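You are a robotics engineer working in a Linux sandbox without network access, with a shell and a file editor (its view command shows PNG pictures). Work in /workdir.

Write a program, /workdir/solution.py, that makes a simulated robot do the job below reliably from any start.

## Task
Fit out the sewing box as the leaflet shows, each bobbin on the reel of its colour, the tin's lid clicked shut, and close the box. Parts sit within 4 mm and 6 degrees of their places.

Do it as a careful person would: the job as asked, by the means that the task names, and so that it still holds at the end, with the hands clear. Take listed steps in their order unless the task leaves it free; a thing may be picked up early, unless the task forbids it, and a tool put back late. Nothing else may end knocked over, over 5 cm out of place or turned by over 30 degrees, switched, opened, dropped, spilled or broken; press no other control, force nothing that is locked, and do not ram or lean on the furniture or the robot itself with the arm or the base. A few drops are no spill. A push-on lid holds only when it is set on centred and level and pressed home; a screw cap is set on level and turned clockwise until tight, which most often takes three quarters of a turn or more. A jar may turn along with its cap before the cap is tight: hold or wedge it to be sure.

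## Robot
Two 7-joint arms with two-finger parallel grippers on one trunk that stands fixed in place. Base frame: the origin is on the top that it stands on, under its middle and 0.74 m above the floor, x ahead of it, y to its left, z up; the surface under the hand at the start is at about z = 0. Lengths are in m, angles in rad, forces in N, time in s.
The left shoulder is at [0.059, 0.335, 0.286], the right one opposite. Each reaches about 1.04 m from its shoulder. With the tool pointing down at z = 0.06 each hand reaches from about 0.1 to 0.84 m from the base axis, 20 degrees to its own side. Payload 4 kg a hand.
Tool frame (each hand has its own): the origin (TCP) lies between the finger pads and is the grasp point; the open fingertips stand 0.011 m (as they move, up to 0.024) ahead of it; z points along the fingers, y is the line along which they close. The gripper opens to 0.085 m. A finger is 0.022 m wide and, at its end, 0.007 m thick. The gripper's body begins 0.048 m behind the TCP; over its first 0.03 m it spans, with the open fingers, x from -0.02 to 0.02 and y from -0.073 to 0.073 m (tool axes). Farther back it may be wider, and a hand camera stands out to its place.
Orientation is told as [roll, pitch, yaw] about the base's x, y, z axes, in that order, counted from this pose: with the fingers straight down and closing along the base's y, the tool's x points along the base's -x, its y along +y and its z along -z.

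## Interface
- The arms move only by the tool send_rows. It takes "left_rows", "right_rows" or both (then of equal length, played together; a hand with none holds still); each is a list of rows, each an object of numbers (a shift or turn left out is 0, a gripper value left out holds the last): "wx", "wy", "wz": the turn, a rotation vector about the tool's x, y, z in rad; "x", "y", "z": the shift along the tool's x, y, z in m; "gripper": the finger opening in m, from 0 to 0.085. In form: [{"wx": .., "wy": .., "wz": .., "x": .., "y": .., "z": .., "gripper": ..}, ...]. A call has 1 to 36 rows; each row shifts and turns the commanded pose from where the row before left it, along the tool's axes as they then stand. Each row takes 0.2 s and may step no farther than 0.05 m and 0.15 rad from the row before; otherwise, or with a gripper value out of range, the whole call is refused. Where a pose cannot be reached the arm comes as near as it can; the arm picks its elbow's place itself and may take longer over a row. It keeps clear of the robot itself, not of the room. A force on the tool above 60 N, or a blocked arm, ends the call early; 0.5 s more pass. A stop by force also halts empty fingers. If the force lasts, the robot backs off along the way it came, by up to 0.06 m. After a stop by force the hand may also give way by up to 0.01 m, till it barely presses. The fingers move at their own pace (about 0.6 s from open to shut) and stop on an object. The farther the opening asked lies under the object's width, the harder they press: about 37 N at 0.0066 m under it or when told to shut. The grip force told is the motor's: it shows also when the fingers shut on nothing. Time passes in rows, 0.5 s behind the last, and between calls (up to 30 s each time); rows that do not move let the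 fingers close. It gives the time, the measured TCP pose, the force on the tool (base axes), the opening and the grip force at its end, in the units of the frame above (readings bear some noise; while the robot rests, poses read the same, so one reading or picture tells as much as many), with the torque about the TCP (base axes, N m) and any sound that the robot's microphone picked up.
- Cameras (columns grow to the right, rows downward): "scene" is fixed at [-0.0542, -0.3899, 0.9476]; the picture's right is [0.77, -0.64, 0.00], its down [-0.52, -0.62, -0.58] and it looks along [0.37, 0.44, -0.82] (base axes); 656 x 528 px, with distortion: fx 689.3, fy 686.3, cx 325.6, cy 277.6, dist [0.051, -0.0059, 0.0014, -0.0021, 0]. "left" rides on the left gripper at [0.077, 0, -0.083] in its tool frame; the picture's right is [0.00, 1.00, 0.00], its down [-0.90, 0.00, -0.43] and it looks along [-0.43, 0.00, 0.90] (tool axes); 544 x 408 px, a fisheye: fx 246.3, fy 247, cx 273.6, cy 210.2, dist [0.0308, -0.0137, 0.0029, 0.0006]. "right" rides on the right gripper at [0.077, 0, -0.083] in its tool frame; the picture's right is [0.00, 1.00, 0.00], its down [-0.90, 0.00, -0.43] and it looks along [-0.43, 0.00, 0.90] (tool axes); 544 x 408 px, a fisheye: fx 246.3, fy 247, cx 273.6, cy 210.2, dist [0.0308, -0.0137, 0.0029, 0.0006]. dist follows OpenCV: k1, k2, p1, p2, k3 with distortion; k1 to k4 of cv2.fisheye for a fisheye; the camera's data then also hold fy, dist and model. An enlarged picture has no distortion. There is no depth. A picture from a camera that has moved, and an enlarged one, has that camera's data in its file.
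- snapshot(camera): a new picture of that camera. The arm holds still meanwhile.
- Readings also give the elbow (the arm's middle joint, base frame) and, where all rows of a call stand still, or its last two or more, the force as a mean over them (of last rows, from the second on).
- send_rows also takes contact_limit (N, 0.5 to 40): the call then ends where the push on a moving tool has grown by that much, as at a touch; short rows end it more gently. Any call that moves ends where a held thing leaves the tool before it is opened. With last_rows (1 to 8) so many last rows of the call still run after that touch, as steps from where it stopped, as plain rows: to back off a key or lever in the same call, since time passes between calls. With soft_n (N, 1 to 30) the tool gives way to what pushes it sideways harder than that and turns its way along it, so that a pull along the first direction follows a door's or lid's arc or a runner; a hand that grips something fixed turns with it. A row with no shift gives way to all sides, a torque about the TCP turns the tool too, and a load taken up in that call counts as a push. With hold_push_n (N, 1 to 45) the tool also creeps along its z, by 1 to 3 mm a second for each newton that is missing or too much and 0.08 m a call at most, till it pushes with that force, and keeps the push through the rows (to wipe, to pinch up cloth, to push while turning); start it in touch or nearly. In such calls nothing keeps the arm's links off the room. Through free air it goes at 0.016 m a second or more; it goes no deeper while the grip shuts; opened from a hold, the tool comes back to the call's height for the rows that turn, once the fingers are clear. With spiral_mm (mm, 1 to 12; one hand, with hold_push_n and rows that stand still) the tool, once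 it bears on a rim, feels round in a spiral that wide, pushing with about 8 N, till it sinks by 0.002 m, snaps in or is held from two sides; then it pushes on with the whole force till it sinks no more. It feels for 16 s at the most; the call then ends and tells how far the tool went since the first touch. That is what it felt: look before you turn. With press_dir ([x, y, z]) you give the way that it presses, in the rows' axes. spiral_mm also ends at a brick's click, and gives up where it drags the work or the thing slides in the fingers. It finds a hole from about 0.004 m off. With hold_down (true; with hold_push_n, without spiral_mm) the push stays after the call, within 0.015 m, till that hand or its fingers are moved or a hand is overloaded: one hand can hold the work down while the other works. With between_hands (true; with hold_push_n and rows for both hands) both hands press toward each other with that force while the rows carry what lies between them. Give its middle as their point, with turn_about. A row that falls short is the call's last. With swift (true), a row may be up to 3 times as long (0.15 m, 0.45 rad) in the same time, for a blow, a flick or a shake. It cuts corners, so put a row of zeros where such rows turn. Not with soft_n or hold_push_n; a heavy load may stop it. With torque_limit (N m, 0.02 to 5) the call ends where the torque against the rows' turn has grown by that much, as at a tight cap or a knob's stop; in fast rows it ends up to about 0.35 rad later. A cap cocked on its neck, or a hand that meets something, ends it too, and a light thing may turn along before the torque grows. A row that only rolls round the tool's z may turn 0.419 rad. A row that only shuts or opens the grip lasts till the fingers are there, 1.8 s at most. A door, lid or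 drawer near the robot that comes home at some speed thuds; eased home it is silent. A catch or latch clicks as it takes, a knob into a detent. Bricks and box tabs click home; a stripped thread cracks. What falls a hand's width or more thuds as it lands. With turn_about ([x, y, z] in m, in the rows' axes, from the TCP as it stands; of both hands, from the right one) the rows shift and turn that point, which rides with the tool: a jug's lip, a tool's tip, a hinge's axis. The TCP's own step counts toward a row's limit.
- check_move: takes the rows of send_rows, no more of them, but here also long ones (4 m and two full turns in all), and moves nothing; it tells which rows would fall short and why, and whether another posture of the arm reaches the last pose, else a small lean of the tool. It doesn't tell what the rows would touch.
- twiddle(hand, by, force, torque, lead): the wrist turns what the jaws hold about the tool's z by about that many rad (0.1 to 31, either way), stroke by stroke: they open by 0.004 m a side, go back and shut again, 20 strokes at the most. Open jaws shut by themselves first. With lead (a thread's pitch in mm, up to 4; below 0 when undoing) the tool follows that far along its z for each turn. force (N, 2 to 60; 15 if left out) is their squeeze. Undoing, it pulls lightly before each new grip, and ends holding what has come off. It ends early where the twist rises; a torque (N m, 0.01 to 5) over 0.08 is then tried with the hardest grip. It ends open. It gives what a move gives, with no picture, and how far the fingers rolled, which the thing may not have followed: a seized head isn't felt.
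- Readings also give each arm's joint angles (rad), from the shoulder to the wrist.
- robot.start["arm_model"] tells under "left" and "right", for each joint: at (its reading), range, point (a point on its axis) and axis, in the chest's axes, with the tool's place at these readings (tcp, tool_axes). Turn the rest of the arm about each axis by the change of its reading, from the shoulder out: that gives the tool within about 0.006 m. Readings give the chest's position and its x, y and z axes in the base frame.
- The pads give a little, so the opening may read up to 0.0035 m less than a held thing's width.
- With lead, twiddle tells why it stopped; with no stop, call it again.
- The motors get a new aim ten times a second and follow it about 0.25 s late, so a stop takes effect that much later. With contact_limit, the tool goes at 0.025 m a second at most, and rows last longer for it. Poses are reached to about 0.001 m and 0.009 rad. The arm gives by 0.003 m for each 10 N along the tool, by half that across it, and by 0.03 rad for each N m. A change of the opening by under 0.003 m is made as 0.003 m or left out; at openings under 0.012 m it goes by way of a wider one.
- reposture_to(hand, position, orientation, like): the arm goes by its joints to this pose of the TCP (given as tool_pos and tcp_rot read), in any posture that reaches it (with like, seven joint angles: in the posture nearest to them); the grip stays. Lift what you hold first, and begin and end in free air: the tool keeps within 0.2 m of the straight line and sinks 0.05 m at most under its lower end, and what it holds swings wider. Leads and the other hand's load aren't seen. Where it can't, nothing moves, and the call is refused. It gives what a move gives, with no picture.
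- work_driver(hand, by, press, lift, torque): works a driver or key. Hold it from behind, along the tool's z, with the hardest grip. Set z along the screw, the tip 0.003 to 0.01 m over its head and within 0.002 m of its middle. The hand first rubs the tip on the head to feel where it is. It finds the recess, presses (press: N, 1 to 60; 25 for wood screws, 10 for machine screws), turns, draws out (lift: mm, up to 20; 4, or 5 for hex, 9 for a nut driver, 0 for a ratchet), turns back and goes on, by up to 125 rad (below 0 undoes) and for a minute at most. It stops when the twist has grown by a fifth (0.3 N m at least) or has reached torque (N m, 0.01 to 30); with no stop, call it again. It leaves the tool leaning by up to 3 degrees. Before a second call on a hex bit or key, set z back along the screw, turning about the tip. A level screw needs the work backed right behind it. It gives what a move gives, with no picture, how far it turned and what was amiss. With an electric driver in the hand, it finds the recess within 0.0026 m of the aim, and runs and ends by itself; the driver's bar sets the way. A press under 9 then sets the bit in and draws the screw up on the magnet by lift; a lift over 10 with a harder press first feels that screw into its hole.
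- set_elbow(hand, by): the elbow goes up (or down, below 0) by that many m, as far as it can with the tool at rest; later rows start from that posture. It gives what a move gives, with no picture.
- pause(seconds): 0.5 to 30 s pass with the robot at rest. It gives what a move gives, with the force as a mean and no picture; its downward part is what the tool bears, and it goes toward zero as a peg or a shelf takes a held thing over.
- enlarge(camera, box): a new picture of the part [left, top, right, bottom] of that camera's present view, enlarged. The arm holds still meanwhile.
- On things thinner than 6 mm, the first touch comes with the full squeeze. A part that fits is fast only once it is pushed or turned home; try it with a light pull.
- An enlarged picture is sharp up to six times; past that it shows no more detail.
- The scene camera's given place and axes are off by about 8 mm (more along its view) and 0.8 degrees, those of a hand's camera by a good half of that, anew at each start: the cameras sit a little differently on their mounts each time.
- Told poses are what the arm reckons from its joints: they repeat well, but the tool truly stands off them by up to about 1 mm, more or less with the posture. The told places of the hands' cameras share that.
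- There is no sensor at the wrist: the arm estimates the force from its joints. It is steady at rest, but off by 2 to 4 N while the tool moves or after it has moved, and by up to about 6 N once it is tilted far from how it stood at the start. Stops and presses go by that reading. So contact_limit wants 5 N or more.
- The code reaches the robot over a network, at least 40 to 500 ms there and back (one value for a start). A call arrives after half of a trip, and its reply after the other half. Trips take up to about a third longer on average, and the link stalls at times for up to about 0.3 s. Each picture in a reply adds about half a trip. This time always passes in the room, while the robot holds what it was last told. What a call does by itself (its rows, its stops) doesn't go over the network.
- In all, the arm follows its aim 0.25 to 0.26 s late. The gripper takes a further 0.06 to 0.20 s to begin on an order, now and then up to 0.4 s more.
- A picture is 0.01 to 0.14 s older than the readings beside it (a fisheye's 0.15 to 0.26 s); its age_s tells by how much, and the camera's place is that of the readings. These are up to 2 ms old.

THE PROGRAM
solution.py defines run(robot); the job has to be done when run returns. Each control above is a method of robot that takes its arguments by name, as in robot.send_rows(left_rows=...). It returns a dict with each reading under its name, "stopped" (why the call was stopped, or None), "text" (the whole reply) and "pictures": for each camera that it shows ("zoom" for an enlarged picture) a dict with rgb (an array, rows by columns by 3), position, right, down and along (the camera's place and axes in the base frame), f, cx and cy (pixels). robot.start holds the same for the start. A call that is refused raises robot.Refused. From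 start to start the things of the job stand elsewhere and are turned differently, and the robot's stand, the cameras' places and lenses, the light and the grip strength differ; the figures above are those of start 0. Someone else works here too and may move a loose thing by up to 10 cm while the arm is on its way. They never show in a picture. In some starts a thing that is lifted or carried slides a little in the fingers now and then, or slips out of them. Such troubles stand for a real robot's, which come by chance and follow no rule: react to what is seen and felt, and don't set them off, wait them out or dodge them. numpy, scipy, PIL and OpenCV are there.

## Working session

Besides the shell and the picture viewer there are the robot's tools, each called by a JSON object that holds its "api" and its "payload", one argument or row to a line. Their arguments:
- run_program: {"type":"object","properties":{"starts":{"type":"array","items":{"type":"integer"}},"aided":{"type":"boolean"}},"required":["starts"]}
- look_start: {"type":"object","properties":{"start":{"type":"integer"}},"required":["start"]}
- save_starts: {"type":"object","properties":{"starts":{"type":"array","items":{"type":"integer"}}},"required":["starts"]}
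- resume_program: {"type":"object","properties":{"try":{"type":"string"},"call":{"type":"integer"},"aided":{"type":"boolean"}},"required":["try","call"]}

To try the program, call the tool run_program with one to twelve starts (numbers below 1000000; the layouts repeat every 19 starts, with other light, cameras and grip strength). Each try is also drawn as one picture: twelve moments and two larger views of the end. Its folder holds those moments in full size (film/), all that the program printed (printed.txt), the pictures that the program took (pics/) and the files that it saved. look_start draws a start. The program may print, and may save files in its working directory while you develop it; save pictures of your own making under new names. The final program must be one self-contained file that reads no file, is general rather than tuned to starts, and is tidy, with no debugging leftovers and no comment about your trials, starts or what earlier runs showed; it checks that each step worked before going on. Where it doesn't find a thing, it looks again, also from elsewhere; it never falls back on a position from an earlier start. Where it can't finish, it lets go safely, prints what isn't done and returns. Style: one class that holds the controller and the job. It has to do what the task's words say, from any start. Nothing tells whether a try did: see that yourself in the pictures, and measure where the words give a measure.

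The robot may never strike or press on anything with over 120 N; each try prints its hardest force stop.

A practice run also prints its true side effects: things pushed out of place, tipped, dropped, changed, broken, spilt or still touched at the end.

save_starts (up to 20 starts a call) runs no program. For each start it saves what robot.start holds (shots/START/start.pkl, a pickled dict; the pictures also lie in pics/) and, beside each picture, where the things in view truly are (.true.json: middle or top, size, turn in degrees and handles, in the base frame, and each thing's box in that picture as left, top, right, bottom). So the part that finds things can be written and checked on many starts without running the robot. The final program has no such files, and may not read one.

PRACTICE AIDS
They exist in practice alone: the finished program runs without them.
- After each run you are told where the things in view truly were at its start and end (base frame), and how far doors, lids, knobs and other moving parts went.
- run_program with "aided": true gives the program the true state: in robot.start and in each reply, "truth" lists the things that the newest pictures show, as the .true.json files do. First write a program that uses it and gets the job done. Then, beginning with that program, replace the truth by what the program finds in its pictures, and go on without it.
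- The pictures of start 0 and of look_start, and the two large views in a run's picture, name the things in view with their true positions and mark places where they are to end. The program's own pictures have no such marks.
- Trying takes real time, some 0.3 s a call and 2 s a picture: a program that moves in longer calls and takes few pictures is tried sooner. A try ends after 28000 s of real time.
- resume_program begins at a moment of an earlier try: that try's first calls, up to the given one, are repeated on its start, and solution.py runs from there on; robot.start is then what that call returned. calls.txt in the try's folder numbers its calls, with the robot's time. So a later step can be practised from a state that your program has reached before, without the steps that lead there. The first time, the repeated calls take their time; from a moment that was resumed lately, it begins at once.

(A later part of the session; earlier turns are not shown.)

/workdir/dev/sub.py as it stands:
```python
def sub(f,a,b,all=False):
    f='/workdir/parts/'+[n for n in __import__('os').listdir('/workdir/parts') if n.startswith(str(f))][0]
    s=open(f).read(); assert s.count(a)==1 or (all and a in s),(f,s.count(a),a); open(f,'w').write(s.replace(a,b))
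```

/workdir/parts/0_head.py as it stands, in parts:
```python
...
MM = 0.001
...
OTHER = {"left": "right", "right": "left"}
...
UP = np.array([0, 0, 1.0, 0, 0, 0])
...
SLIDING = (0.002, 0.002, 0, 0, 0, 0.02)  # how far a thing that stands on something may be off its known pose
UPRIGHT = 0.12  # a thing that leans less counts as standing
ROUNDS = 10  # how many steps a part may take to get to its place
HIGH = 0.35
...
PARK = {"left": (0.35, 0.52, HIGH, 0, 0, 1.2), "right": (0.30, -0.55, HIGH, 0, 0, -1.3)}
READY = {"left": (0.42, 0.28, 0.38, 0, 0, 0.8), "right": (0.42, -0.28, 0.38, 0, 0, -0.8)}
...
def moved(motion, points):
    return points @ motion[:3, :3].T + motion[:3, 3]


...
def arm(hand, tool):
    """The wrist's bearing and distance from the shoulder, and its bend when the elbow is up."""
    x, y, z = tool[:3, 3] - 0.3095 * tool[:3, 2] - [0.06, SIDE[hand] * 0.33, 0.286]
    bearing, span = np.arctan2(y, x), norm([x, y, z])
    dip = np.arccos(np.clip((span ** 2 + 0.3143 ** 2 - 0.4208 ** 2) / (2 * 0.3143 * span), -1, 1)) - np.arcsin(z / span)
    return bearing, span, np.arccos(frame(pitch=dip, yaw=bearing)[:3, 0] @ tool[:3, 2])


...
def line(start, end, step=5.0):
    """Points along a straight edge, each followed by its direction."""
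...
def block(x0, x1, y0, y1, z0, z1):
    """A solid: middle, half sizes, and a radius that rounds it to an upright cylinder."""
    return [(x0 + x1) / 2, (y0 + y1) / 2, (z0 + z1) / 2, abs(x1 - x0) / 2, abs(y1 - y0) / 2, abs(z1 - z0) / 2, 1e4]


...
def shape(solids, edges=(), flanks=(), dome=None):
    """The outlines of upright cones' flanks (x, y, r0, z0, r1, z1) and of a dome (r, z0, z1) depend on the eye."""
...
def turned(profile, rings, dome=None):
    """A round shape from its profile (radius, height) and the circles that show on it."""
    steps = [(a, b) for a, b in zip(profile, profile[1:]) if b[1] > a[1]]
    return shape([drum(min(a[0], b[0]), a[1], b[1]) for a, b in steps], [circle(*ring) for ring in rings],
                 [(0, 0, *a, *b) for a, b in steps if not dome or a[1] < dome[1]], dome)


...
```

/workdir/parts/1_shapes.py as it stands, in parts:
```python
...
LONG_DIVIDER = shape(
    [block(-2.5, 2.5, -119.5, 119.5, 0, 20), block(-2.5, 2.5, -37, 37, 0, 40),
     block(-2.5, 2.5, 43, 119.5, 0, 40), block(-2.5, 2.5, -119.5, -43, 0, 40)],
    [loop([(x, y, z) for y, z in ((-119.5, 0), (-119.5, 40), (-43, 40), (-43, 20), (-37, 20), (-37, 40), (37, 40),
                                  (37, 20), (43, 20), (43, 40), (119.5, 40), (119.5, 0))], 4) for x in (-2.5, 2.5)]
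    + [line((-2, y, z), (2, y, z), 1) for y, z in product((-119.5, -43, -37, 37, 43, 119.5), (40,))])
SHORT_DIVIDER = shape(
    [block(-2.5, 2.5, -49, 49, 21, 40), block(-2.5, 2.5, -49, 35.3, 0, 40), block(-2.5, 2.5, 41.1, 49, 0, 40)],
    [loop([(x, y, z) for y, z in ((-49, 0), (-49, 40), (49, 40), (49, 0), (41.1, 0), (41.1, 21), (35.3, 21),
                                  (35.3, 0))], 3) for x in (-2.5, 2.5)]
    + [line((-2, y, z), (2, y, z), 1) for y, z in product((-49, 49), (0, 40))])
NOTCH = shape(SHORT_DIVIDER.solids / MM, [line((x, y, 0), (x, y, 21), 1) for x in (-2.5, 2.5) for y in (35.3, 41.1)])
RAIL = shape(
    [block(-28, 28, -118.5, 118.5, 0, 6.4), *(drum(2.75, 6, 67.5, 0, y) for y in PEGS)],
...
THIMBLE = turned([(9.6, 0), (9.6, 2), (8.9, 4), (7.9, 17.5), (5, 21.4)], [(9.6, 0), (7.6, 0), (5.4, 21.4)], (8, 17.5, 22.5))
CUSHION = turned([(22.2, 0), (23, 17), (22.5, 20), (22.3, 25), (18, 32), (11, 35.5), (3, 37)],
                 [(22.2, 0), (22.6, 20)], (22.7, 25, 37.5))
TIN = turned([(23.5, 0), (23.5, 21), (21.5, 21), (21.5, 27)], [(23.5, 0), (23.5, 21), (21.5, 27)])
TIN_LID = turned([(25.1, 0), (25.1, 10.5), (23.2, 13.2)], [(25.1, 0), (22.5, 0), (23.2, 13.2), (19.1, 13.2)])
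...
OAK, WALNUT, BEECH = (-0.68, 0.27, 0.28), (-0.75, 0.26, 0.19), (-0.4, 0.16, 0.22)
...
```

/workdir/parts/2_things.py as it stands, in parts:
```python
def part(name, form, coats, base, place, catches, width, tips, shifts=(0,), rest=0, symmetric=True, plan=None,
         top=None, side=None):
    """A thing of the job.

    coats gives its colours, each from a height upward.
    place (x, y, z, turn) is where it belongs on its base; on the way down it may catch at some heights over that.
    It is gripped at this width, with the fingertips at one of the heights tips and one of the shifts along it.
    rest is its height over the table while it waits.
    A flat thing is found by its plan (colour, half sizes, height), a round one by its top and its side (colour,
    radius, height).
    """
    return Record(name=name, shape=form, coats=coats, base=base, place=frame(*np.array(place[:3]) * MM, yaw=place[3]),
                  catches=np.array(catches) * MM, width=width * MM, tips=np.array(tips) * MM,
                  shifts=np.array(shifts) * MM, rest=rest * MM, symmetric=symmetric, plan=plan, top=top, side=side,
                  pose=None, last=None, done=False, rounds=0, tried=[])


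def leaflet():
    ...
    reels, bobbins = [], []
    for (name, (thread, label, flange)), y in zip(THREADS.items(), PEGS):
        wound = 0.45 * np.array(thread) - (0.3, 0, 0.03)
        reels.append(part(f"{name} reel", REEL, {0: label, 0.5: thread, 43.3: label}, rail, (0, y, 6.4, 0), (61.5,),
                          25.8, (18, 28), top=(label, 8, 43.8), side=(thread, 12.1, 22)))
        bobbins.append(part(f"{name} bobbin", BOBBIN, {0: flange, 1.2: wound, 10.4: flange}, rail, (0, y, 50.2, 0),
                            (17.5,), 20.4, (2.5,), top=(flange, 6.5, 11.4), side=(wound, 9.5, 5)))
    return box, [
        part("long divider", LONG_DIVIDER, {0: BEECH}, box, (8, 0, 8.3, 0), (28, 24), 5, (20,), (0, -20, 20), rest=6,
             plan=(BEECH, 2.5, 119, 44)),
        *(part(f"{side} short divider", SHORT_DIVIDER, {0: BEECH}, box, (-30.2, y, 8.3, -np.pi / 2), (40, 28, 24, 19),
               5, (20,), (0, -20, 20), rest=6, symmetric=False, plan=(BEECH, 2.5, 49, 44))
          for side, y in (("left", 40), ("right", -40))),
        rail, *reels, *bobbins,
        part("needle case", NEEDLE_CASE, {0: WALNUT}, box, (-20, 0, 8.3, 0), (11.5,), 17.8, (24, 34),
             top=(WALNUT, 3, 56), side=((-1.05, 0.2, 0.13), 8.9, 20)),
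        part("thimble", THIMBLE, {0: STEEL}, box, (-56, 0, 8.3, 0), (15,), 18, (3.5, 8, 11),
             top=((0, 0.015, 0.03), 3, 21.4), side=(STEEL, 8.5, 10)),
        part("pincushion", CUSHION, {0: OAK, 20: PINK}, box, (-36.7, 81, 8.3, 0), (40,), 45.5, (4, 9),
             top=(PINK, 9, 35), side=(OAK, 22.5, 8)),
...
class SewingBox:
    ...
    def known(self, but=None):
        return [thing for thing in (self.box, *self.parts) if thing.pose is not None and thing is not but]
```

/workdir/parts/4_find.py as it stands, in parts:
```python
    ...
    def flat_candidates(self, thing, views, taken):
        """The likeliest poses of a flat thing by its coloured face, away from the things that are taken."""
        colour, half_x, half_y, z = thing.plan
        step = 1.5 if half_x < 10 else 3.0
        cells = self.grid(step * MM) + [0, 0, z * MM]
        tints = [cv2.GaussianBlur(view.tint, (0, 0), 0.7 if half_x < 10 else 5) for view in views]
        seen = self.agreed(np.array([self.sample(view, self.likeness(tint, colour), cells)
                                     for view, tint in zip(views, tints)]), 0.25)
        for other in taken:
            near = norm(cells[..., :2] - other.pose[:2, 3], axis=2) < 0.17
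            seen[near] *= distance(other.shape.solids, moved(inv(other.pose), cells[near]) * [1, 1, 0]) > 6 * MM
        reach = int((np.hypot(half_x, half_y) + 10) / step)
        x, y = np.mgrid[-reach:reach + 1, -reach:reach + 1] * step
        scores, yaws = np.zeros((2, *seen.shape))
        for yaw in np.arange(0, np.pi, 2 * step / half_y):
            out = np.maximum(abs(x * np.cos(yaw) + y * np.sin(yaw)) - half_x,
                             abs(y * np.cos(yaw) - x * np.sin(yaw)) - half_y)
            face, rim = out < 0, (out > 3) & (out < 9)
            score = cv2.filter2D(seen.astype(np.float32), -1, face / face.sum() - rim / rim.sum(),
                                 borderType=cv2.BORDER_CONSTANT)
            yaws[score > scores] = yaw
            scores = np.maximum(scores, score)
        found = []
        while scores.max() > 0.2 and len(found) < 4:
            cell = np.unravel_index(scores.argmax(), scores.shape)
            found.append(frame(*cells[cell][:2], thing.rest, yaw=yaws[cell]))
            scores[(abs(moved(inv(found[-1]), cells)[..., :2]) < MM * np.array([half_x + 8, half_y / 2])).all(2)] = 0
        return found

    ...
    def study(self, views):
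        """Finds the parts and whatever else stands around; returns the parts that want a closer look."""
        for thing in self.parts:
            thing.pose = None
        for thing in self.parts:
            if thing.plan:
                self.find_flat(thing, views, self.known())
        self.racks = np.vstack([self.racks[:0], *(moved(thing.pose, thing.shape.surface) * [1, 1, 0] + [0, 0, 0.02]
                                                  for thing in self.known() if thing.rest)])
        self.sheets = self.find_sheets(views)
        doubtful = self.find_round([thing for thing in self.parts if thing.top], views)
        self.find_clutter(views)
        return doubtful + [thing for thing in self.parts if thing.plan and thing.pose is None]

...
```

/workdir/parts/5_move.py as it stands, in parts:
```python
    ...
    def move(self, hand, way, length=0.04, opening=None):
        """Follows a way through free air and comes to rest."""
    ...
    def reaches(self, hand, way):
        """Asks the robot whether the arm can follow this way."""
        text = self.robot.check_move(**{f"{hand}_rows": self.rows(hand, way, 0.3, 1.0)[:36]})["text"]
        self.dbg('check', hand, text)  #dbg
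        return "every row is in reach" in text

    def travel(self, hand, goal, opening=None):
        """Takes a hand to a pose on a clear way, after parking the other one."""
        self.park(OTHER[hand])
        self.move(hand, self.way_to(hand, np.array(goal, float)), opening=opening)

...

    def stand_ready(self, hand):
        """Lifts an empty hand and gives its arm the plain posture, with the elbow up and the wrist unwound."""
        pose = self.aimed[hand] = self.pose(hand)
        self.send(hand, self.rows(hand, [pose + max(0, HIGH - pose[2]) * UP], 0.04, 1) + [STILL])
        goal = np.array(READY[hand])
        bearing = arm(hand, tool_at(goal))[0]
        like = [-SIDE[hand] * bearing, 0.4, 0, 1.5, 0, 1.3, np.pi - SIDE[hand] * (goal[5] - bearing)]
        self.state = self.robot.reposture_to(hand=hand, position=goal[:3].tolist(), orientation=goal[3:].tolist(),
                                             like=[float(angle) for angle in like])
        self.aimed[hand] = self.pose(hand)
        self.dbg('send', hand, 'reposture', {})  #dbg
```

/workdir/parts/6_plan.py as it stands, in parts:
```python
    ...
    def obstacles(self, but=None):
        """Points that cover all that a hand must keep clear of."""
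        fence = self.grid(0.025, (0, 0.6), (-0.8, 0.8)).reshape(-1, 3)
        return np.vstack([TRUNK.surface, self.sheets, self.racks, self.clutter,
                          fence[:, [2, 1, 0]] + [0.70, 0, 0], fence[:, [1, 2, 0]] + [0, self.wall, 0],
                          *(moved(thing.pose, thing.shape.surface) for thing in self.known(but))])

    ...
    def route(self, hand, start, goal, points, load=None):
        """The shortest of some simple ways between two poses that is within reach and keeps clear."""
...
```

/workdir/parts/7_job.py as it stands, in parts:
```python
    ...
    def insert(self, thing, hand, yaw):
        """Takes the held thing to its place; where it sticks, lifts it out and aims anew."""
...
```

```bash
cd /workdir && cat parts/7_job.py; cat dev/dbg.txt; cat build.py; cat dev/sub.py
```

```text
    # Looking round

    def overlook(self):
        """Pictures of the whole table from both hands' cameras, which stand otherwise from time to time."""
        views, turn = [], 0.25 * (self.overlooks % 3)
        self.overlooks += 1
        for hand, stations in STATIONS.items():
            for x, y, yaw in stations:
                self.travel(hand, (x, y, HIGH, 0, 0, yaw + SIDE[hand] * turn), 0.085)
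                views += self.look_wide(hand)
        self.add_layers(views)
        self.dbg('survey', views)  #dbg
        return views

    def survey(self):
        """Calibrates the cameras and finds all that stands on the table."""
        self.gauge = []
        for hand in SIDE:
            self.stand_ready(hand)
        views = self.overlook()
        for guess in self.flat_candidates(self.box, views, [])[:1]:
            self.box.pose = guess
            self.add_gauge(views)
        self.find_box(views)
        for view in self.gauge:
            view.box = self.box.pose
        for hand in reversed(SIDE):
            self.tune(hand)
        self.find_box(views)
        doubtful, lid = self.study(views), self.parts[-1]
        if lid.pose is not None:
            self.wall = max(self.wall, moved(lid.pose, lid.shape.surface)[:, 1].max() + 0.006)
        self.surveyed = True
        for thing in doubtful:
            if thing.pose is None or not self.examine(thing, thing.pose):
                self.seek(thing, views)

    def tune(self, hand):
        """Calibrates a hand's camera more closely, from low over the box."""
        views = []
        for twist in (-2.0, -0.7, 0.7, 2.0):
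            pose = np.r_[self.box.pose[:2, 3], 0.13, 0, 0, 0]
            pose[5] = middle_yaw(hand, tool_at(pose)) + SIDE[hand] * twist
            pose[:2] += 0.05 * np.array([np.cos(pose[5]), np.sin(pose[5])])
            self.travel(hand, pose)
            views.append(self.look_at(hand, self.box))
        self.add_gauge(views)

    def face(self, spot, bearings, heights):
        """Takes a hand to where its camera looks at a spot along one of the bearings; returns the hand, if any."""
        points, found = self.obstacles(), []
        for height, hand, bearing in product(heights, SIDE, bearings):
            tool = frame(*spot[:2], height, yaw=bearing) @ frame(-0.35 * height) @ DOWN
            pose = pose_of(tool, middle_yaw(hand, tool))
            if strain(hand, pose) < 0.95 and self.room(pose, points) > 0.012:
                found.append((strain(hand, pose) + 0.5 * self.parked(hand) + 15 * height, hand, pose))
        for _, hand, pose in sorted(found, key=lambda option: option[0])[:5]:
            self.park(OTHER[hand])
            way = self.route(hand, self.pose(hand), pose, points)
            if way and self.reaches(hand, way):
                self.move(hand, way, opening=0.085)
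                return hand
        return None

    def go_round(self, spot, heights, sides):
        """Faces a spot from so many sides, one after the other, and yields the hand that does."""
        for side in np.arange(sides) * 2 * np.pi / sides:
            hand = self.face(spot, side + np.array([-0.5, 0, 0.5]), heights)
            if hand:
                yield hand

    def examine(self, thing, guess):
        """Takes a close look at a thing's guessed pose, however it lies there; returns whether it is there."""
        form, middle = thing.shape, moved(guess, thing.shape.middle)
        thing.pose = guess
        heights = max(0.11, 0.06 + form.radius, 0.07 + middle[2]) + np.array([0, 0.05, 0.12])
        views = [self.look(hand, moved(guess, form.hull), 0.025) for hand in self.go_round(middle, heights, 3)]
        self.add_layers(views)
        self.add_backdrop(views, thing)
        clues, fits = self.clues(thing, views, middle, 0.5 * MM), [(0.25, None)]
        cells = middle + 2 * MM * (np.indices((13, 13, 5)).reshape(3, -1).T - [6, 6, 2])
        for _, thing.pose in self.search(thing, views, cells, thing.base is not None)[:5] if len(views) > 1 else ():
            support = self.fit(thing, views, [0.002] * 3 + [0.03] * 3, 0.002)
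            colours = self.scores(thing, clues, thing.pose[None])[1, 0]
            fits.append((support * colours ** 0.25 + 0.04 * (lean(thing.pose) < UPRIGHT), thing.pose))
            self.dbg('examined', thing.name, round(_, 2), round(support, 2), round(colours, 2), round(fits[-1][0], 2), np.round(moved(thing.pose, form.middle) * 1000), round(lean(thing.pose), 2))  #dbg
        self.dbg('survey', views)  #dbg
        thing.pose = max(fits, key=lambda fit: fit[0])[1]
        if thing.pose is not None:
            self.settle(thing)
            self.unclutter(thing)
        return thing.pose is not None

    @staticmethod
    def settle(thing):
        """Rounds off a found pose: upright or on the table where it nearly is, and a round thing's x level or up."""
        form, pose = thing.shape, thing.pose @ frame(*thing.shape.middle)
        if (form is REEL or form is BOBBIN) and lean(pose) > np.pi / 2:
            pose = pose @ frame(roll=np.pi)
        if not thing.plan:
            pose = pose @ frame(yaw=np.arctan2(pose[2, 1], pose[2, 0]))
        if lean(pose) < UPRIGHT:
            pose = frame(*pose[:3, 3], yaw=heading(pose))
        pose = pose @ frame(*-form.middle)
        thing.pose = grounded(form, pose) if moved(pose, form.hull)[:, 2].min() < 3.5 * MM else pose

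    def seek(self, thing, views, spot=None):
        """Examines the likeliest places of a thing in these pictures, near a spot or anywhere, till it is found."""
        cells = self.grid(4 * MM).reshape(-1, 3)
        if spot is not None:
            cells = cells[norm(cells[:, :2] - spot[:2], axis=1) < 0.24]
        cells = cells[cKDTree(self.sheets[:, :2]).query(cells[:, :2], distance_upper_bound=0.01)[0] > 0.008]
        self.add_backdrop(views, thing)
        cells, seen = np.vstack([cells + [0, 0, z] for z in (0.006, 0.02, 0.04, 0.06)]), []
        for score, guess in self.search(thing, views, cells, thing.base is not None):
            middle = moved(guess, thing.shape.middle)
            self.dbg('guess', thing.name, round(score, 2), np.round(middle * 1000), round(lean(guess), 2))  #dbg
            if score > 0.08 and len(seen) < 3 and all(norm(middle - other) > 0.015 for other in seen):
                if self.examine(thing, guess):
                    return True
                seen.append(middle)
        return False

    def locate(self, thing):
        """Looks for a missing thing: round the spot where it was last, then twice over the whole table."""
        if thing.last is not None:
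            spot = moved(thing.last, thing.shape.middle)
            views = [view for hand in self.go_round(spot, (0.2, 0.27, HIGH), 4) for view in self.look_wide(hand)]
            self.add_layers(views)
            self.dbg('survey', views)  #dbg
            if views and self.seek(thing, views, spot):
                return
        if not any(self.seek(thing, self.overlook()) for _ in range(2)):
            raise RuntimeError(f"the {thing.name} is not to be seen")

    def lose(self, thing, how):
        """Notes that a thing has to be looked for; returns the error that tells so."""
        thing.last, thing.pose, thing.done = thing.pose, None, False
        return RuntimeError(f"the {thing.name} {how}")

    def track(self, thing, hand, spread=SLIDING, reach=0.004):
        """Looks at a thing and corrects its pose; returns the view."""
        before, view = thing.pose, self.look_at(hand, thing)
        if self.fit(thing, [view], spread, reach) < (0.45 if thing.plan else 0.28):
            thing.pose = before
            raise self.lose(thing, "isn't where it was")
        self.take_along(thing, before)
        return view

    def take_along(self, thing, before):
        """Corrects the poses of all that sits in or on a thing that was at another pose before."""
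        carried = [thing]
        for other in self.parts:
            if other.done and any(other.base is base for base in carried):
                other.pose = thing.pose @ inv(before) @ other.pose
                carried.append(other)

    def find_notch(self, thing):
        """Looks at a short divider from its sides and turns its frame so that the notch is at the right end."""
        lead = 0
        for turn in (0, np.pi):
            hand = self.face(thing.pose[:3, 3], heading(thing.pose) + turn + np.array([-0.2, 0, 0.2]), (0.12, 0.15))
            if hand:
                view = self.track(thing, hand)
                ends = [self.align([view], NOTCH, lambda _, view: inv(self.camera(view)) @ thing.pose @ frame(yaw=end),
                                   [0], [4], self.known(but=thing))[1][0] for end in (0, np.pi)]
                lead += np.nan_to_num(ends[0] - ends[1])
                self.dbg('notch', np.round(ends, 2))  #dbg
            if abs(lead) > 0.25:
                break
        thing.pose = thing.pose @ frame(yaw=np.pi * (lead < 0))

    # Handling

    def pick(self, thing, plan):
        hand = plan.hand
        thing.tried.append(plan.pick)
        self.travel(hand, backed(plan.pick, HOVER), thing.width + SPARE)
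        thing.pose = thing.pose @ frame(yaw=plan.spin)
        self.track(thing, hand)
        goal = pose_of(thing.pose @ plan.hold, plan.pick[5])
        self.move(hand, [backed(goal, 0.055)], 0.02)
        if self.feel(hand, goal, 0.005) and norm((self.pose(hand) - goal)[:3]) > 0.003:
            raise self.lose(thing, "is blocked by something")
        self.set_fingers(hand, 0)
        if not 0.75 * thing.width - 2 * MM < self.opening(hand) < thing.width + 3 * MM:
            raise self.lose(thing, "isn't between the fingers")
        tool = self.tool(hand)
        thing.pose = frame(*-moved(inv(tool), thing.pose[:3, 3])[1] * tool[:3, 1]) @ thing.pose
        self.fit(thing, [self.look_at(hand, thing)], np.array(SLIDING) / 2, 0.002)
        self.held = Record(thing=thing, hand=hand, grip=inv(tool) @ thing.pose, opening=self.opening(hand),
                           origin=(thing.pose, goal))
        self.move(hand, self.way_out(self.aimed[hand]), 0.015)

    def check_grip(self):
        """Looks whether the held thing has slid, swung or spun between the pads."""
        held, thing = self.held, self.held.thing
        tool, view = self.tool(held.hand), self.look_at(held.hand, thing)
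        pads, expected = tool @ frame(z=fingertip(held.opening) - 8 * MM), tool @ held.grip

        def tried(pose, bonus=0.0):
            thing.pose = pose
            spread = (0.0003, 0.0002, 0.001, 0.002, 0.006, 0.003 * bool(thing.plan))
            return self.fit(thing, [view], spread, 0.001, pads) + bonus, thing.pose

        slides = [frame(z=slide * MM) for slide in (-9, -6, -3, 3, 6, 10, 15)]
        angles = (-0.2, -0.1, -0.04, 0.04, 0.1, 0.2)
        swings = [pads @ frame(pitch=angle) @ inv(pads) for angle in angles]
        spins = [expected @ frame(yaw=angle) @ inv(expected) for angle in angles if thing.shape is RAIL]
        best = first = tried(expected, 0.05)
        for changes in (slides, swings, spins, slides):
            best = max([best, *(tried(change @ best[1]) for change in changes)], key=lambda fit: fit[0])
            if best is first and best[0] > 0.75:
                break
        self.dbg('grip', round(first[0] - 0.05, 2), round(best[0], 2), np.round((best[1] - expected)[:3, 3] * 1000, 1), np.round(Rotation.from_matrix((inv(expected) @ best[1])[:3, :3]).as_rotvec(), 3))  #dbg
        if norm(moved(best[1] - expected, thing.shape.hull), axis=1).max() > (2 if thing.plan else 3) * MM:
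            held.grip = inv(tool) @ best[1]
            self.dbg('SLID')  #dbg
        thing.pose = tool @ held.grip

    def aim(self, thing, hand):
        """Looks where the thing's place now is, unless the thing hides it."""
        if thing.shape is not LID:
            self.track(self.box, hand, (0.002, 0.002, 0.001, 0, 0, 0.01))
            if thing.base.top:
                self.track(thing.base, hand, reach=0.002)
        return self.home(thing)

    @staticmethod
    def home(thing):
        return thing.base.pose @ thing.place

    def jiggle(self, hand, middle, size):
        """Circles round a pose, so that a held thing that rests on a rim finds its way in."""
        ring = [middle + size * np.r_[x, y, 0, 0, 0, 0] for x, y in ((1, 0), (0, 1), (-1, 0), (0, -1), (1, 0))]
        self.send(hand, self.rows(hand, [middle, *ring, middle], MM, 1), middle)

    def lower(self, thing, hand, goal):
        """Lowers the held thing to the goal, and jiggles it just past each height at which it may catch."""
        play = (2.3 if thing.plan else 1.2) * MM
        for height in (*(thing.catches - 2 * MM), 0):
            level = goal + height * UP
            for size in (play, play + 0.8 * MM, 0):
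                self.feel(hand, level, 1.5 * MM, 9)
                short = self.pose(hand)[2] - level[2]
                self.dbg('lower', round(height * 1000), np.round((self.pose(hand) - level) * 1000, 1))  #dbg
                if short < 2.5 * MM:
                    break
                if not size:
                    return
                self.jiggle(hand, level + (short - 2 * MM) * UP, size)
            if height:
                self.jiggle(hand, level, play)

    def rise(self, thing):
        """How high any point of a thing stands over where it belongs."""
        return moved(thing.pose - self.home(thing), thing.shape.hull)[:, 2].max()

    def is_home(self, thing):
        """Whether a thing sits in its place, turned any way that makes no difference."""
        offset = inv(self.home(thing)) @ thing.pose
        turn = abs(heading(offset)) if thing.plan else 0
        return (norm(offset[:2, 3]) < 4 * MM and self.rise(thing) < (4.5 if thing.shape is TIN_LID else 3.5) * MM
                and lean(offset) < 0.1 and min(turn, np.pi - turn * thing.symmetric) < 0.1)

    def insert(self, thing, hand, yaw):
        """Takes the held thing to its place; where it sticks, lifts it out and aims anew."""
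        entry = thing.catches[0]
        for offset in (0, 0, 0.8, -0.8, 1.5, -1.5):
            self.check_grip()
            goal = pose_of(self.aim(thing, hand) @ inv(self.held.grip), yaw)
            if thing.plan:
                self.move(hand, [goal + (entry + 0.012) * UP], 0.015)
                goal = pose_of(self.aim(thing, hand) @ frame(0, offset * MM) @ inv(self.held.grip), yaw)
            self.move(hand, [goal + (entry + 0.006) * UP], 0.015)
            if thing.shape is TIN_LID:
                self.clicked = False
                self.feel(hand, goal - 3 * MM * UP, MM, 12)
            else:
                self.lower(thing, hand, goal)
            self.check_grip()
            self.dbg('rise', round(self.rise(thing) * 1000, 1), np.round((inv(self.home(thing)) @ thing.pose)[:2, 3] * 1000, 1))  #dbg
            if self.is_home(thing):
                return
            self.move(hand, [self.aimed[hand] + (entry + 0.02) * UP], 0.006)
        raise RuntimeError(f"the {thing.name} doesn't go home")

    def press_home(self, thing, hand):
        """Presses the middle of the tin's lid with shut fingers till it has clicked."""
        top = thing.pose @ frame(z=thing.shape.hull[:, 2].max() + fingertip(0))
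        goal = np.r_[top[:3, 3], 0, 0, self.aimed[hand][5]]
        for force in (32, 42):
            self.move(hand, [goal + 0.05 * UP], 0.02, 0)
            self.move(hand, [goal + 0.008 * UP], 0.01)
            self.feel(hand, goal - 3 * MM * UP, MM)
            self.push_down(hand, force)
            self.draw_back(hand)
            if self.clicked:
                return self.set_fingers(hand, 0.06)
        raise self.lose(thing, "hasn't clicked")

    def put(self, thing, plan):
        """Sets the held thing into its place and checks that it stays there."""
        hand = plan.hand
        thing.tried.append(plan.put)
        self.travel(hand, self.above(plan.put, self.home(thing)))
        self.insert(thing, hand, plan.put[5])
        self.release(hand)
        thing.pose = self.home(thing)
        if thing.shape is TIN_LID:
            self.press_home(thing, hand)
        support = self.fit(thing, [self.look_at(hand, thing)], SLIDING, 0.003)
        self.dbg('placed', np.round((inv(self.home(thing)) @ thing.pose)[:3, 3] * 1000, 1))  #dbg
        if support < 0.4 or not self.is_home(thing):
            raise self.lose(thing, "doesn't sit in its place")
        thing.done = True

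    def release(self, hand):
        thing, self.held = self.held.thing, None
        self.set_fingers(hand, thing.width + RELEASE)
        self.move(hand, [backed(self.aimed[hand], HOVER)], 0.015)

    def set_down(self, spot, pose):
        """Leaves the held thing at a spot, with the hand near this pose."""
        hand, thing = self.held.hand, self.held.thing
        self.travel(hand, self.above(pose, spot))
        self.check_grip()
        goal = pose_of(spot @ inv(self.held.grip), pose[5])
        self.move(hand, [goal + (0.012 + 3 * thing.rest) * UP], 0.02)
        self.feel(hand, goal, MM)
        self.release(hand)
        thing.pose = spot
        self.settle(thing)
        if lean(spot) > UPRIGHT:
            self.lose(thing, "may have tipped")

    def set_aside(self, thing):
        """Takes a thing to a free place and stands it up there, or turns it that way; returns whether it could."""
        for slope in (0, 1.1, np.pi / 2):
            spots = slope < lean(thing.pose) + UPRIGHT and self.free_spots(thing, slope)
            plan = spots and self.plan(thing, spots, makeshift=True)
            if plan:
                self.pick(thing, plan)
                self.set_down(plan.target, plan.put)
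                return True
        return False

    def make_room(self, thing):
        """Sets a thing aside that can't be taken to its place from where it is, or else one of its neighbours."""
        near = [(norm(other.pose[:2, 3] - thing.pose[:2, 3]) - other.shape.radius, other)
                for other in self.known(but=thing) if other.top and not other.done]
        near = [other for gap, other in sorted(near, key=lambda pair: pair[0]) if gap < 0.09 + thing.shape.radius]
        if not any(self.set_aside(other) for other in [thing] * (not thing.rest) + near):
            raise self.lose(thing, "is out of the hands' reach")

    # The job

    def inspect(self):
        """Looks the box over from two sides and checks that all parts still sit in it."""
        fitted, views = [thing for thing in self.parts if thing.done], []
        for hand in self.go_round(self.box.pose[:3, 3], (0.17,), 2):
            views.append(self.track(self.box, hand, (0.002, 0.002, 0.001, 0, 0, 0.01)))
        for thing in fitted if views else ():
            pose = thing.pose
            support = self.fit(thing, views, SLIDING, 0.002)
            thing.pose = pose
            if support < 0.35:
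                raise self.lose(thing, "doesn't sit in its place any more")

    def find_box_again(self):
        """Looks for the box; all that it holds has moved with it."""
        rear = self.box.last[:3, 0]
        fitted = [thing for thing in self.parts if thing.done]
        for thing in fitted:
            thing.pose = None
        self.locate(self.box)
        self.box.pose = self.box.pose @ frame(yaw=np.pi * (self.box.pose[:3, 0] @ rear < 0))
        for thing in fitted:
            thing.pose = self.home(thing)

    def fit_in(self, thing):
        """Does the next step towards having a thing in its place."""
        self.dbg('part', thing.name)  #dbg
        for hand in SIDE:
            self.unwind(hand)
        if self.box.pose is None:
            self.find_box_again()
        for other in self.parts:
            if other.pose is None and (other is thing or other.last is not None and thing.rounds < 4):
                self.locate(other)
        if self.is_home(thing) and (self.clicked or thing.shape is not TIN_LID):
            thing.done = True
            return
        if thing.shape is LID and thing.rounds < 3:
            self.inspect()
        if not thing.symmetric and lean(thing.pose) < UPRIGHT:
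            self.find_notch(thing)
        plan = (thing.plan or lean(thing.pose) < UPRIGHT) and self.plan(thing, [self.home(thing)])
        if plan:
            self.pick(thing, plan)
            self.put(thing, plan)
        else:
            self.make_room(thing)

    def recover(self):
        """Puts back what a hand holds, or failing that lowers it where it is, and draws the hands clear."""
        if self.held and self.held.origin:
            origin, self.held.origin = self.held.origin, None
            self.set_down(*origin)
        elif self.held:
            hand, thing = self.held.hand, self.held.thing
            self.feel(hand, self.aimed[hand] - moved(thing.pose, thing.shape.hull)[:, 2].min() * UP, 0.003)
            self.held = None
            self.lose(thing, "has been let go")
        for hand in SIDE:
            if not self.parked(hand):
                self.set_fingers(hand, self.opening(hand) + RELEASE)
                self.draw_back(hand)
                self.stand_ready(hand)

    def attempt(self, step, *things):
        """Does a step; after a trouble, says what it was and clears up."""
        for action in (lambda: step(*things), self.recover, self.recover, self.recover):
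            try:
                return action()
            except Exception as trouble:
                print(f"At {self.state['time']:.0f} s: {trouble}")
                self.dbg('TROUBLE', trouble, '' if type(trouble) is RuntimeError else __import__('traceback').format_exc())  #dbg

    def run(self):
        self.dbg('resume')  #dbg
        while waiting := [thing for thing in self.parts if not thing.done]:
            waiting[0].rounds += 1
            if waiting[0].rounds > ROUNDS:
                break
            if self.surveyed:
                self.attempt(self.fit_in, waiting[0])
            else:
                self.attempt(self.survey)
        for hand in SIDE:
            self.attempt(self.park, hand)
        print("Not in place: " + ", ".join(thing.name for thing in waiting) if waiting else "The job is done.")
        self.dbg('part', 'end')  #dbg
#DBGMETHOD


def run(robot):
    SewingBox(robot).run()

    def dbg(self, kind, *a):
        import pickle, os, time
        if not hasattr(self, '_d'):
            self._d = Record(n=0, t0=time.time(), log=open('log.txt', 'w', buffering=1), saved=0)
        d = self._d
        np.set_printoptions(suppress=True, linewidth=200)
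        if kind == 'resume':
            if RESUME is None:
                return False
            self.__dict__.update(pickle.loads(RESUME))
            for t, u in zip([self.box, *self.parts], [leaflet()[0], *leaflet()[1]]):
                t.__dict__.update({k: v for k, v in vars(u).items() if k not in ('pose', 'done', 'base', 'last', 'tried') or k not in vars(t)})
            self.aimed = {h: self.pose(h) for h in SIDE}
            self.surveyed = True
            return True
        if kind == 'send':
            h, s = a[0], self.state
            extra = ' | '.join(l for l in s['text'].split('\n') if l.strip() and not l.startswith(('left_', 'right_', 'chest', 'time', 'stopped in', 'left joints allow', 'right joints allow')))
            print(f"   [{s['time']:.1f}] {h[0]} {a[1]} { {k[:6]: v for k, v in a[2].items() if k != 'press_dir'} or ''}", np.round(self.pose(h), 4), 'F', s[h + '_ft_force'], 'w', s[h + '_gripper_width'], 'J', np.round(s[h + '_joint angles'], 1)[[0, 1, 2, 4]],
                  'STOP ' + str(s['stopped'])[11:].replace('the force on the tool changed by as much as was asked', 'touch').split('; the commanded')[0] if s['stopped'] else '', extra[:400], file=d.log)
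            return
        if kind == 'survey':
            pickle.dump(([Record(**{k: (v if k != 'image' else None) for k, v in vars(w).items() if k not in ('tint', 'slant', 'depth', 'explained')},
                                 jpg=cv2.imencode('.jpg', np.clip(w.image * 255 + .5, 0, 255).astype(np.uint8), [cv2.IMWRITE_JPEG_QUALITY, 98, cv2.IMWRITE_JPEG_SAMPLING_FACTOR, cv2.IMWRITE_JPEG_SAMPLING_FACTOR_444])[1]) for w in a[0]], self.mount), open(f'survey{d.saved}.pkl', 'wb'))
            print(f'  survey{d.saved}', len(a[0]), 'views', file=d.log)
            d.saved += 1
            return
        if kind == 'part':
            keep = {k: v for k, v in vars(self).items() if k not in ('robot', 'state', '_d', 'gauge')}
            shapes = [t.shape for t in (self.box, *self.parts)]
            for t in (self.box, *self.parts): t.shape = None
            keep['gauge'] = [0]
            open(f"state_{self.state['time']:07.1f}.pkl", 'wb').write(pickle.dumps(keep))
            for t, s in zip((self.box, *self.parts), shapes): t.shape = s
            print(f"=== {a[0]} t={self.state['time']:.1f} real={time.time() - d.t0:.0f}", file=d.log)
            return
        if kind == 'fit':
            thing, views, others, values, support = a
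            import sys
            if len(views) > 3 or not hasattr(thing, 'name') or sys._getframe(2).f_code.co_name == 'examine' or sys._getframe(2).f_code.co_name == 'tried' and not sys._getframe(2).f_locals['bonus']:
                return
            d.n += 1
            print(f'  fit#{d.n}', thing.name, values, support, 'at', np.round(thing.pose[:3, 3] * 1000, 1), round(np.degrees(heading(thing.pose)) - 90, 2), file=d.log)
            for k, v in enumerate(views):
                e = self.visible_edges(v, thing.shape, thing.pose, others)
                im = np.clip(v.image * (200 / max(np.percentile(v.image, 95), .2)), 0, 255).astype(np.uint8)
                for u in self.project(v, moved(inv(self.camera(v)) @ thing.pose, e[:, :3]))[0]:
                    cv2.circle(im, (int(u[0] * 16), int(u[1] * 16)), 14, (0, 255, 255), -1, cv2.LINE_AA, 4)
                cv2.imwrite(f'f{d.n:03d}{"abc"[k] if k else ""}.jpg', im[..., ::-1])
            return
        if kind == 'leaflet':
            p = self.robot.start['pictures'].get('scene') if 'pictures' in self.robot.start else None
            pts = self.sheets[(self.sheets[:, 1] > 0.05) & (self.sheets[:, 2] > 0.08) & (self.sheets[:, 2] < 0.2)]
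            if p and len(pts):
                c = moved(inv(self.told(p)), pts.mean(0)); u = p['f'] * c[:2] / c[2] + [p['cx'], p['cy']]
                u = np.clip(u, 100, [555, 427])
                cv2.imwrite('leaflet.jpg', self.robot.enlarge(camera='scene', box=[int(v) for v in (*(u - 100), *(u + 100))])['pictures']['zoom']['rgb'][..., ::-1])
            return
        if kind == 'check':
            a = (a[0], 'ok' if 'every row is in reach' in a[1] else a[1][:400])
        print(' ', kind, *a, file=d.log)
"""python3 build.py [final] [resume=STATE.pkl] -> solution.py"""
import glob,sys,re
src=''.join(open(f).read() for f in sorted(glob.glob('/workdir/parts/*.py')))
if 'final' in sys.argv:
    out=[];dedent=None
    for l in src.split('\n'):
        ind=len(l)-len(l.lstrip())
        if dedent is not None:
            if l.strip() and ind<=dedent: dedent=None
            elif l.strip(): l=l[4:]
        if l.endswith('#dbg'):
            if l.split('  #dbg')[0].rstrip().endswith(':'): dedent=ind
            continue
        if l!='#DBGMETHOD': out.append(l)
    src='\n'.join(out)
else:
    res=[a[7:] for a in sys.argv if a.startswith('resume=')]
    src=src.replace('#DBGMETHOD\n',open('/workdir/dev/dbg.txt').read())+'\nRESUME = '+(repr(open(res[0],'rb').read()) if res else 'None')+'\n'
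compile(src,'solution.py','exec')
open('/workdir/solution.py','w').write(src); print(src.count('\n'),'lines')
def sub(f,a,b,all=False):
    f='/workdir/parts/'+[n for n in __import__('os').listdir('/workdir/parts') if n.startswith(str(f))][0]
    s=open(f).read(); assert s.count(a)==1 or (all and a in s),(f,s.count(a),a); open(f,'w').write(s.replace(a,b))
```

```bash
cd /workdir && cp -r parts bak/parts_1110 && cat > /tmp/ed1.py <<'EOF'
import sys; sys.path.insert(0,'/workdir/dev')
from sub import sub
# ---- head / shapes
sub(0,'''UPRIGHT = 0.12 ''','''LOOSE = (0.002, 0.002, 0.002, 0.03, 0.03, 0.03)  # the same for a thing that may lean
UPRIGHT = 0.12 ''')
sub(1,'''NOTCH = shape(SHORT_DIVIDER.solids / MM, [line((x, y, 0), (x, y, 21), 1) for x in (-2.5, 2.5) for y in (35.3, 41.1)])
''','''LONG_NOTCHES, SHORT_NOTCH = (
    shape(divider.solids / MM, [line((x, y, z), (x, y, z + 20), 1) for x, y in product((-2.5, 2.5), sides)])
    for divider, sides, z in ((LONG_DIVIDER, (-43, -37, 37, 43), 20), (SHORT_DIVIDER, (35.3, 41.1), 0)))
RACK = shape([block(-17, 17, -33, 33, -6, 16)])
''')
sub(1,'''CUSHION = turned([(22.2, 0), (23, 17), (22.5, 20), (22.3, 25), (18, 32), (11, 35.5), (3, 37)],
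                 [(22.2, 0), (22.6, 20)], (22.7, 25, 37.5))''','''CUSHION = turned([(23.2, 0), (23.6, 17.8), (22.9, 19.6), (20.4, 22.7), (19, 28.5), (15.5, 33.5), (9, 37.5), (3, 39)],
                 [(23.2, 0), (22.9, 19.6)], (20.6, 22.7, 39.5))''')
sub(1,'''[(23.5, 0), (23.5, 21), (21.5, 27)])''','''[(23.5, 0), (23.5, 21), (21.5, 27), (20.3, 27)])''')
sub(2,'''rest=0, symmetric=True, plan=None,
         top=None, side=None):''','''notches=None, symmetric=True,
         plan=None, top=None, side=None):''')
sub(2,'''    rest is its height over the table while it waits.
''','''    A thing with notches is a divider, which waits in a rack.
''')
sub(2,'''rest=rest * MM, symmetric=symmetric, plan=plan, top=top, side=side,
                  pose=None,''','''notches=notches, symmetric=symmetric, plan=plan, top=top, side=side,
                  pose=None,''')
sub(2,'''(0, -20, 20), rest=6,
             plan=(BEECH, 2.5, 119, 44)),''','''(0, -20, 20),
             LONG_NOTCHES, plan=(BEECH, 2.5, 119, 44)),''')
sub(2,'''(0, -20, 20), rest=6, symmetric=False''','''(0, -20, 20), SHORT_NOTCH, symmetric=False''')
sub(4,'''thing.rest, yaw=yaws[cell]''','''6 * MM * bool(thing.notches), yaw=yaws[cell]''')
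sub(4,'''        self.racks = np.vstack([self.racks[:0], *(moved(thing.pose, thing.shape.surface) * [1, 1, 0] + [0, 0, 0.02]
                                                  for thing in self.known() if thing.rest)])''',
'''        self.racks = np.vstack([self.racks[:0], *(moved(thing.pose, RACK.surface)
                                                  for thing in self.known() if thing.notches)])''')
# ---- move
s=open('/workdir/parts/5_move.py').read()
a=s.index('    def travel(self'); b=s.index('    def stand_ready')
s=s[:a]+'''    def load(self, hand):
        return self.held if self.held and self.held.hand == hand else None

    def way_to(self, hand, goal):
        load = self.load(hand)
        way = self.route(hand, self.pose(hand), np.array(goal), self.obstacles(load and load.thing, hand), load)
        if way is None:
            raise RuntimeError(f"the {hand} hand has no clear way")
        return way

    def go(self, hand, goal, opening=None):
        """Takes a hand to a pose on a clear way; an empty one that can't follow that way starts afresh."""
        way = self.way_to(hand, goal)
        if not self.load(hand) and not self.reaches(hand, way):
            self.stand_ready(hand)
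            way = self.way_to(hand, goal)
        self.move(hand, way, opening=opening)

    def travel(self, hand, goal, opening=None):
        self.park(OTHER[hand])
        self.go(hand, goal, opening)

    def parked(self, hand):
        return norm(self.pose(hand)[:3] - PARK[hand][:3]) < 0.02

    def twisted(self, hand):
        """Whether an arm has drifted far from its plain posture."""
        _, shoulder, upper_arm, _, forearm, wrist, _ = self.state[f"{hand}_joint angles"]
        return shoulder < -0.25 or abs(upper_arm) > 1.2 or abs(forearm) > 1.6 or wrist < 0

    def park(self, hand):
        """Takes an empty hand out of the way, and untwists its arm."""
        if not self.load(hand) and not self.parked(hand):
            self.go(hand, READY[hand])
            if self.twisted(hand):
                self.stand_ready(hand)
            self.move(hand, [np.array(PARK[hand])])

'''+s[b:]
s=s.replace('max(0, HIGH - pose[2]) * UP], 0.04, 1)','max(0, READY[hand][2] - pose[2]) * UP], 0.04, 1)')
open('/workdir/parts/5_move.py','w').write(s)
EOF
python3 /tmp/ed1.py; grep -n "rest\b" parts/*.py | cut -c1-170; cat dev/off.py; cat dev/t31.py; cat res.py exp.py; cat /tmp/e1.py
```

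```text
parts/0_head.py:65:    """The pose of a hand that has this tool frame, with the yaw that is nearest to near."""
parts/0_head.py:184:    """How far each point is from the nearest solid; below zero inside."""
parts/5_move.py:40:        """Follows a way through free air and comes to rest."""
parts/7_job.py:329:        self.move(hand, [goal + (0.012 + 3 * thing.rest) * UP], 0.02)
parts/7_job.py:353:        if not any(self.set_aside(other) for other in [thing] * (not thing.rest) + near):
"""offline harness: builds the class from parts and loads saved survey pictures"""
import pickle,glob,json,os,sys,time
import numpy as np, cv2
W='/workdir/'
def source():
    s=''
    for f in sorted(glob.glob(W+'parts/*.py')):
        t=open(f).read()
        if os.path.basename(f).startswith('3_') and 'class SewingBox' not in s: s+='class SewingBox:\n'
        s+=t
    return s
exec(compile(source(),'core','exec'))
MOUNT=frame(0.077,0,-0.083); c,s_=0.9022,0.4314; MOUNT[:3,:3]=Rotation.from_matrix(np.array([[0,1,0],[-c,0,-s_],[-s_,0,c]]).T).as_matrix()
def blank():
    b=SewingBox.__new__(SewingBox); b.mount={h:MOUNT for h in SIDE}; b.correction={h:np.eye(4) for h in SIDE}; b.opening=lambda h:0.085; b.box,b.parts=leaflet(); b.white,b.gauge={},[]; b.sheets=b.racks=b.clutter=np.zeros((0,3)); b.held=None; b.dbg=lambda k,*a:(k!='fit') and print(k,*a); return b
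def loadv(b,path,hand=None):
    p=pickle.load(open(path,'rb')); n=os.path.basename(path)[:-4]; v=b.make_view(hand or ('left' if n[0]=='l' else 'right'),p); v.name=n; v.rgb=p['rgb']; return v
def survey(b,run): return [loadv(b,f) for f in sorted(glob.glob(W+f'runs/{run}/[lr][0-9][ab].pkl'))]
def truth(n):
    out={}
    for f in glob.glob(W+f'shots/{n%19}/pics/*.true.json'):
        t=json.load(open(f)); 
        for o in (t if isinstance(t,list) else t.get('things',t)): out[(o['name'],tuple(o['centre']))]=o
    return list(out.values())
def overlay(b,v,items,crop=None,size=400):
    im=v.rgb if hasattr(v,'rgb') else (v.image*255).astype(np.uint8); pts=[]
    for form,pose,others in items:
        e=b.visible_edges(v,form,pose,others); pts.append(b.project(v,moved(inv(b.camera(v))@pose,e[:,:3]))[0])
    pts=np.vstack(pts)
    if crop and len(pts): lo,hi=pts.min(0)-crop,pts.max(0)+crop
    else: lo,hi=np.zeros(2),np.array(im.shape[1::-1],float)
    s=size/max(hi-lo); o=cv2.warpAffine(im,np.array([[s,0,-lo[0]*s],[0,s,-lo[1]*s]]),(size,size),flags=cv2.INTER_CUBIC)
    o=np.clip(o*(200/max(np.percentile(o,95),60)),0,255).astype(np.uint8)
    for u in (pts-lo)*s: cv2.circle(o,(int(u[0]*16),int(u[1]*16)),12,(0,255,255),-1,cv2.LINE_AA,4)
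    return np.ascontiguousarray(o[::-1,::-1])
def label(im,t): cv2.putText(im,t,(3,13),cv2.FONT_HERSHEY_SIMPLEX,0.42,(255,255,0),1,cv2.LINE_AA); return im
def sheet(ims,cols=4,out='/tmp/a.png'):
    h=max(i.shape[0] for i in ims);w=max(i.shape[1] for i in ims);S=np.zeros((h*((len(ims)+cols-1)//cols),w*cols,3),np.uint8)
    for k,i in enumerate(ims): S[k//cols*h:k//cols*h+i.shape[0],k%cols*w:k%cols*w+i.shape[1]]=i
    cv2.imwrite(out,S[...,::-1])
def loadsurvey(run,k=0):
    V,m=pickle.load(open(W+f'runs/{run}/survey{k}.pkl','rb'))
    for i,v in enumerate(V): v.image=cv2.imdecode(v.jpg,1).astype(np.float32)/255; v.name=str(i)
    return V
def loadstate(run,k=0):
    b=blank(); f=sorted(glob.glob(W+f'runs/{run}/state_*.pkl'))[k]; b.__dict__.update(pickle.load(open(f,'rb')))
    for t,u in zip([b.box,*b.parts],[leaflet()[0],*leaflet()[1]]): t.__dict__.update({k:v for k,v in vars(u).items() if k not in('pose','done','base','last','tried') or k not in vars(t)})
    return b
def loadpic(b,run,n,hand,opening=0.085):
    from PIL import Image
    p=json.load(open(W+f'runs/{run}/pics/{n:03d}_zoom.json')); p['rgb']=np.array(Image.open(W+f'runs/{run}/pics/{n:03d}_zoom.png').convert('RGB'))
    p={k:(np.array(v) if isinstance(v,list) else v) for k,v in p.items()}
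    v=b.make_view(hand,p); v.opening=opening; v.name=str(n); return v
exec(open('/workdir/dev/off.py').read())
np.set_printoptions(suppress=True,linewidth=200,precision=2)
rng=np.random.default_rng(int(sys.argv[1]))
for run in sys.argv[2:]:
    b=loadstate(run,0)
    cur={h:np.array(PARK[h]) for h in SIDE}; b.pose=lambda h:cur[h]; b.reaches=lambda h,w:True; b.park=lambda h:None
    b.dbg=lambda k,*a:None
    for i,t in enumerate(b.parts[:-1]):
        cases={'peg rail':[1.95],'red reel':[1.57],'green reel':[1.57],'red bobbin':[1.57],'blue bobbin':[1.57],'needle case':[1.57],'thimble':[1.5,3.14],'pincushion':[1.57,3.0],'button tin':[1.57,3.14],'tin lid':[3.14]}.get(t.name,[])
        p0=t.pose
        for s in cases:
            t.pose=grounded(t.shape,frame(*p0[:2,3],yaw=heading(p0) if t.plan else rng.uniform(0,6.3))@frame(pitch=s)@frame(*-t.shape.middle)); b.settle(t); t0=time.time()
            for slope in (0,1.1,np.pi/2):
                spots=b.free_spots(t,slope); p=spots and b.plan(t,spots,True)
                if p: break
            print(f'{t.name:12s}',s,p0[:2,3],*((slope,p.hand[0],np.round(p.pick[[2,4]],3),np.round(p.put[[0,1,2,4]],3),'tip',np.round(moved(p.hold,np.array([0,0,fingertip(t.width)]))*1000),round(p.cost,1)) if p else ['NONE']),f'{time.time()-t0:.0f}s',flush=True)
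        t.pose=t.base.pose@t.place; t.done=True
"""python3 res.py RUN [index|name]: lists states, or builds a resume solution and prints the call number"""
import sys,glob,re,subprocess
run=glob.glob(f'/workdir/runs/{sys.argv[1]}*')[0]
calls=open(run+'/calls.txt').read().split('\n')
S=sorted(glob.glob(run+'/state_*.pkl'))
log=open(run+'/log.txt',errors='ignore').read()
names={float(t):n for n,t in re.findall(r'=== (.*) t=([\d.]+)',log)}
def call(t):
    best=None
    for c in calls:
        m=re.match(r'\s*(\d+)\D+?([\d.]+) ?s',c)
        if m and float(m[2])<=t+0.051 and ('send_rows' in c or 'reposture' in c): best=int(m[1])
    return best
for i,f in enumerate(S):
    t=float(f[-11:-4]); n=names.get(t,'?')
    if len(sys.argv)<3: print(i,t,n,call(t))
    elif sys.argv[2]==str(i) or sys.argv[2]==n:
        subprocess.run(['python3','/workdir/build.py','resume='+f]); print(run.split('/')[-1],'call',call(t),n); break
"""python3 exp.py FILE [resume=..]: builds a debug solution whose run() is FILE's"""
import sys,subprocess
subprocess.run(['python3','/workdir/build.py',*sys.argv[2:]])
open('/workdir/solution.py','a').write('\n'+open(sys.argv[1]).read())
def run(robot):
    self=SewingBox(robot); self.dbg('resume')
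    P={t.name:t for t in self.parts}
    todo=[('long divider',(0.33,0.33),(0.6,0)),('left short divider',(0.45,0.40),(-0.5,0)),('right short divider',(0.26,0.2),(0.4,0)),
          ('red reel',(0.3,0.0),(0,0.9)),('yellow reel',(0.33,0.25),(0,0.6)),('red bobbin',(0.24,-0.2),(0,1.0)),('needle case',(0.42,-0.02),(0,0.5)),
          ('thimble',(0.2,-0.1),(0,0.9)),('pincushion',(0.45,-0.18),(0,1.0)),('tin lid',(0.25,0.1),(0,0.8)),('green reel',(0.2,-0.02),(0,0.0)),('peg rail',(0.33,-0.12),(0.5,0))]
    for name,(x,y),(roll,pitch) in todo:
        t=P[name]
        try:
            plan=self.plan(t,t.pose)
            self.pick(t,plan); h=plan.hand
            p=np.r_[x,y,0.14,0,0,0]; p[5]=middle_yaw(h,tool_at(p))
            self.travel(h,p); p[3:5]=roll,pitch; p[2]=0.13; self.move(h,[p])
            self.held=None; self.set_fingers(h,0.085)
            p[3:5]=0; p[2]=0.22; self.move(h,[p])
            spot,views=t.pose[:3,3],[]; t.pose=None
            for bearing in (0, 1.57, 3.14, 4.71):
                hand = self.face(spot, bearing + np.array([-0.5, 0, 0.5]), 0.2)
                views += [self.enlarge(hand, (left, 8, left + 260, 268)) for left in (22, 262) if hand]
            self.dbg('survey', views); self.dbg('part', name+f' {spot[0]:.3f} {spot[1]:.3f}')
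        except (RuntimeError,AttributeError,robot.Refused) as e:
            print(name,e); self.held=None
            for h in SIDE: self.stand_ready(h)
    views=[]
    for hand, stations in STATIONS.items():
        self.unwind(hand)
        for x, y, yaw in stations:
            self.travel(hand, (x, y, HIGH, 0, 0, yaw), 0.085)
            views += [self.enlarge(hand, (left, 8, left + 260, 268)) for left in (22, 262)]
    self.dbg('survey', views); self.dbg('part','end')
    for h in SIDE: self.park(h)
```

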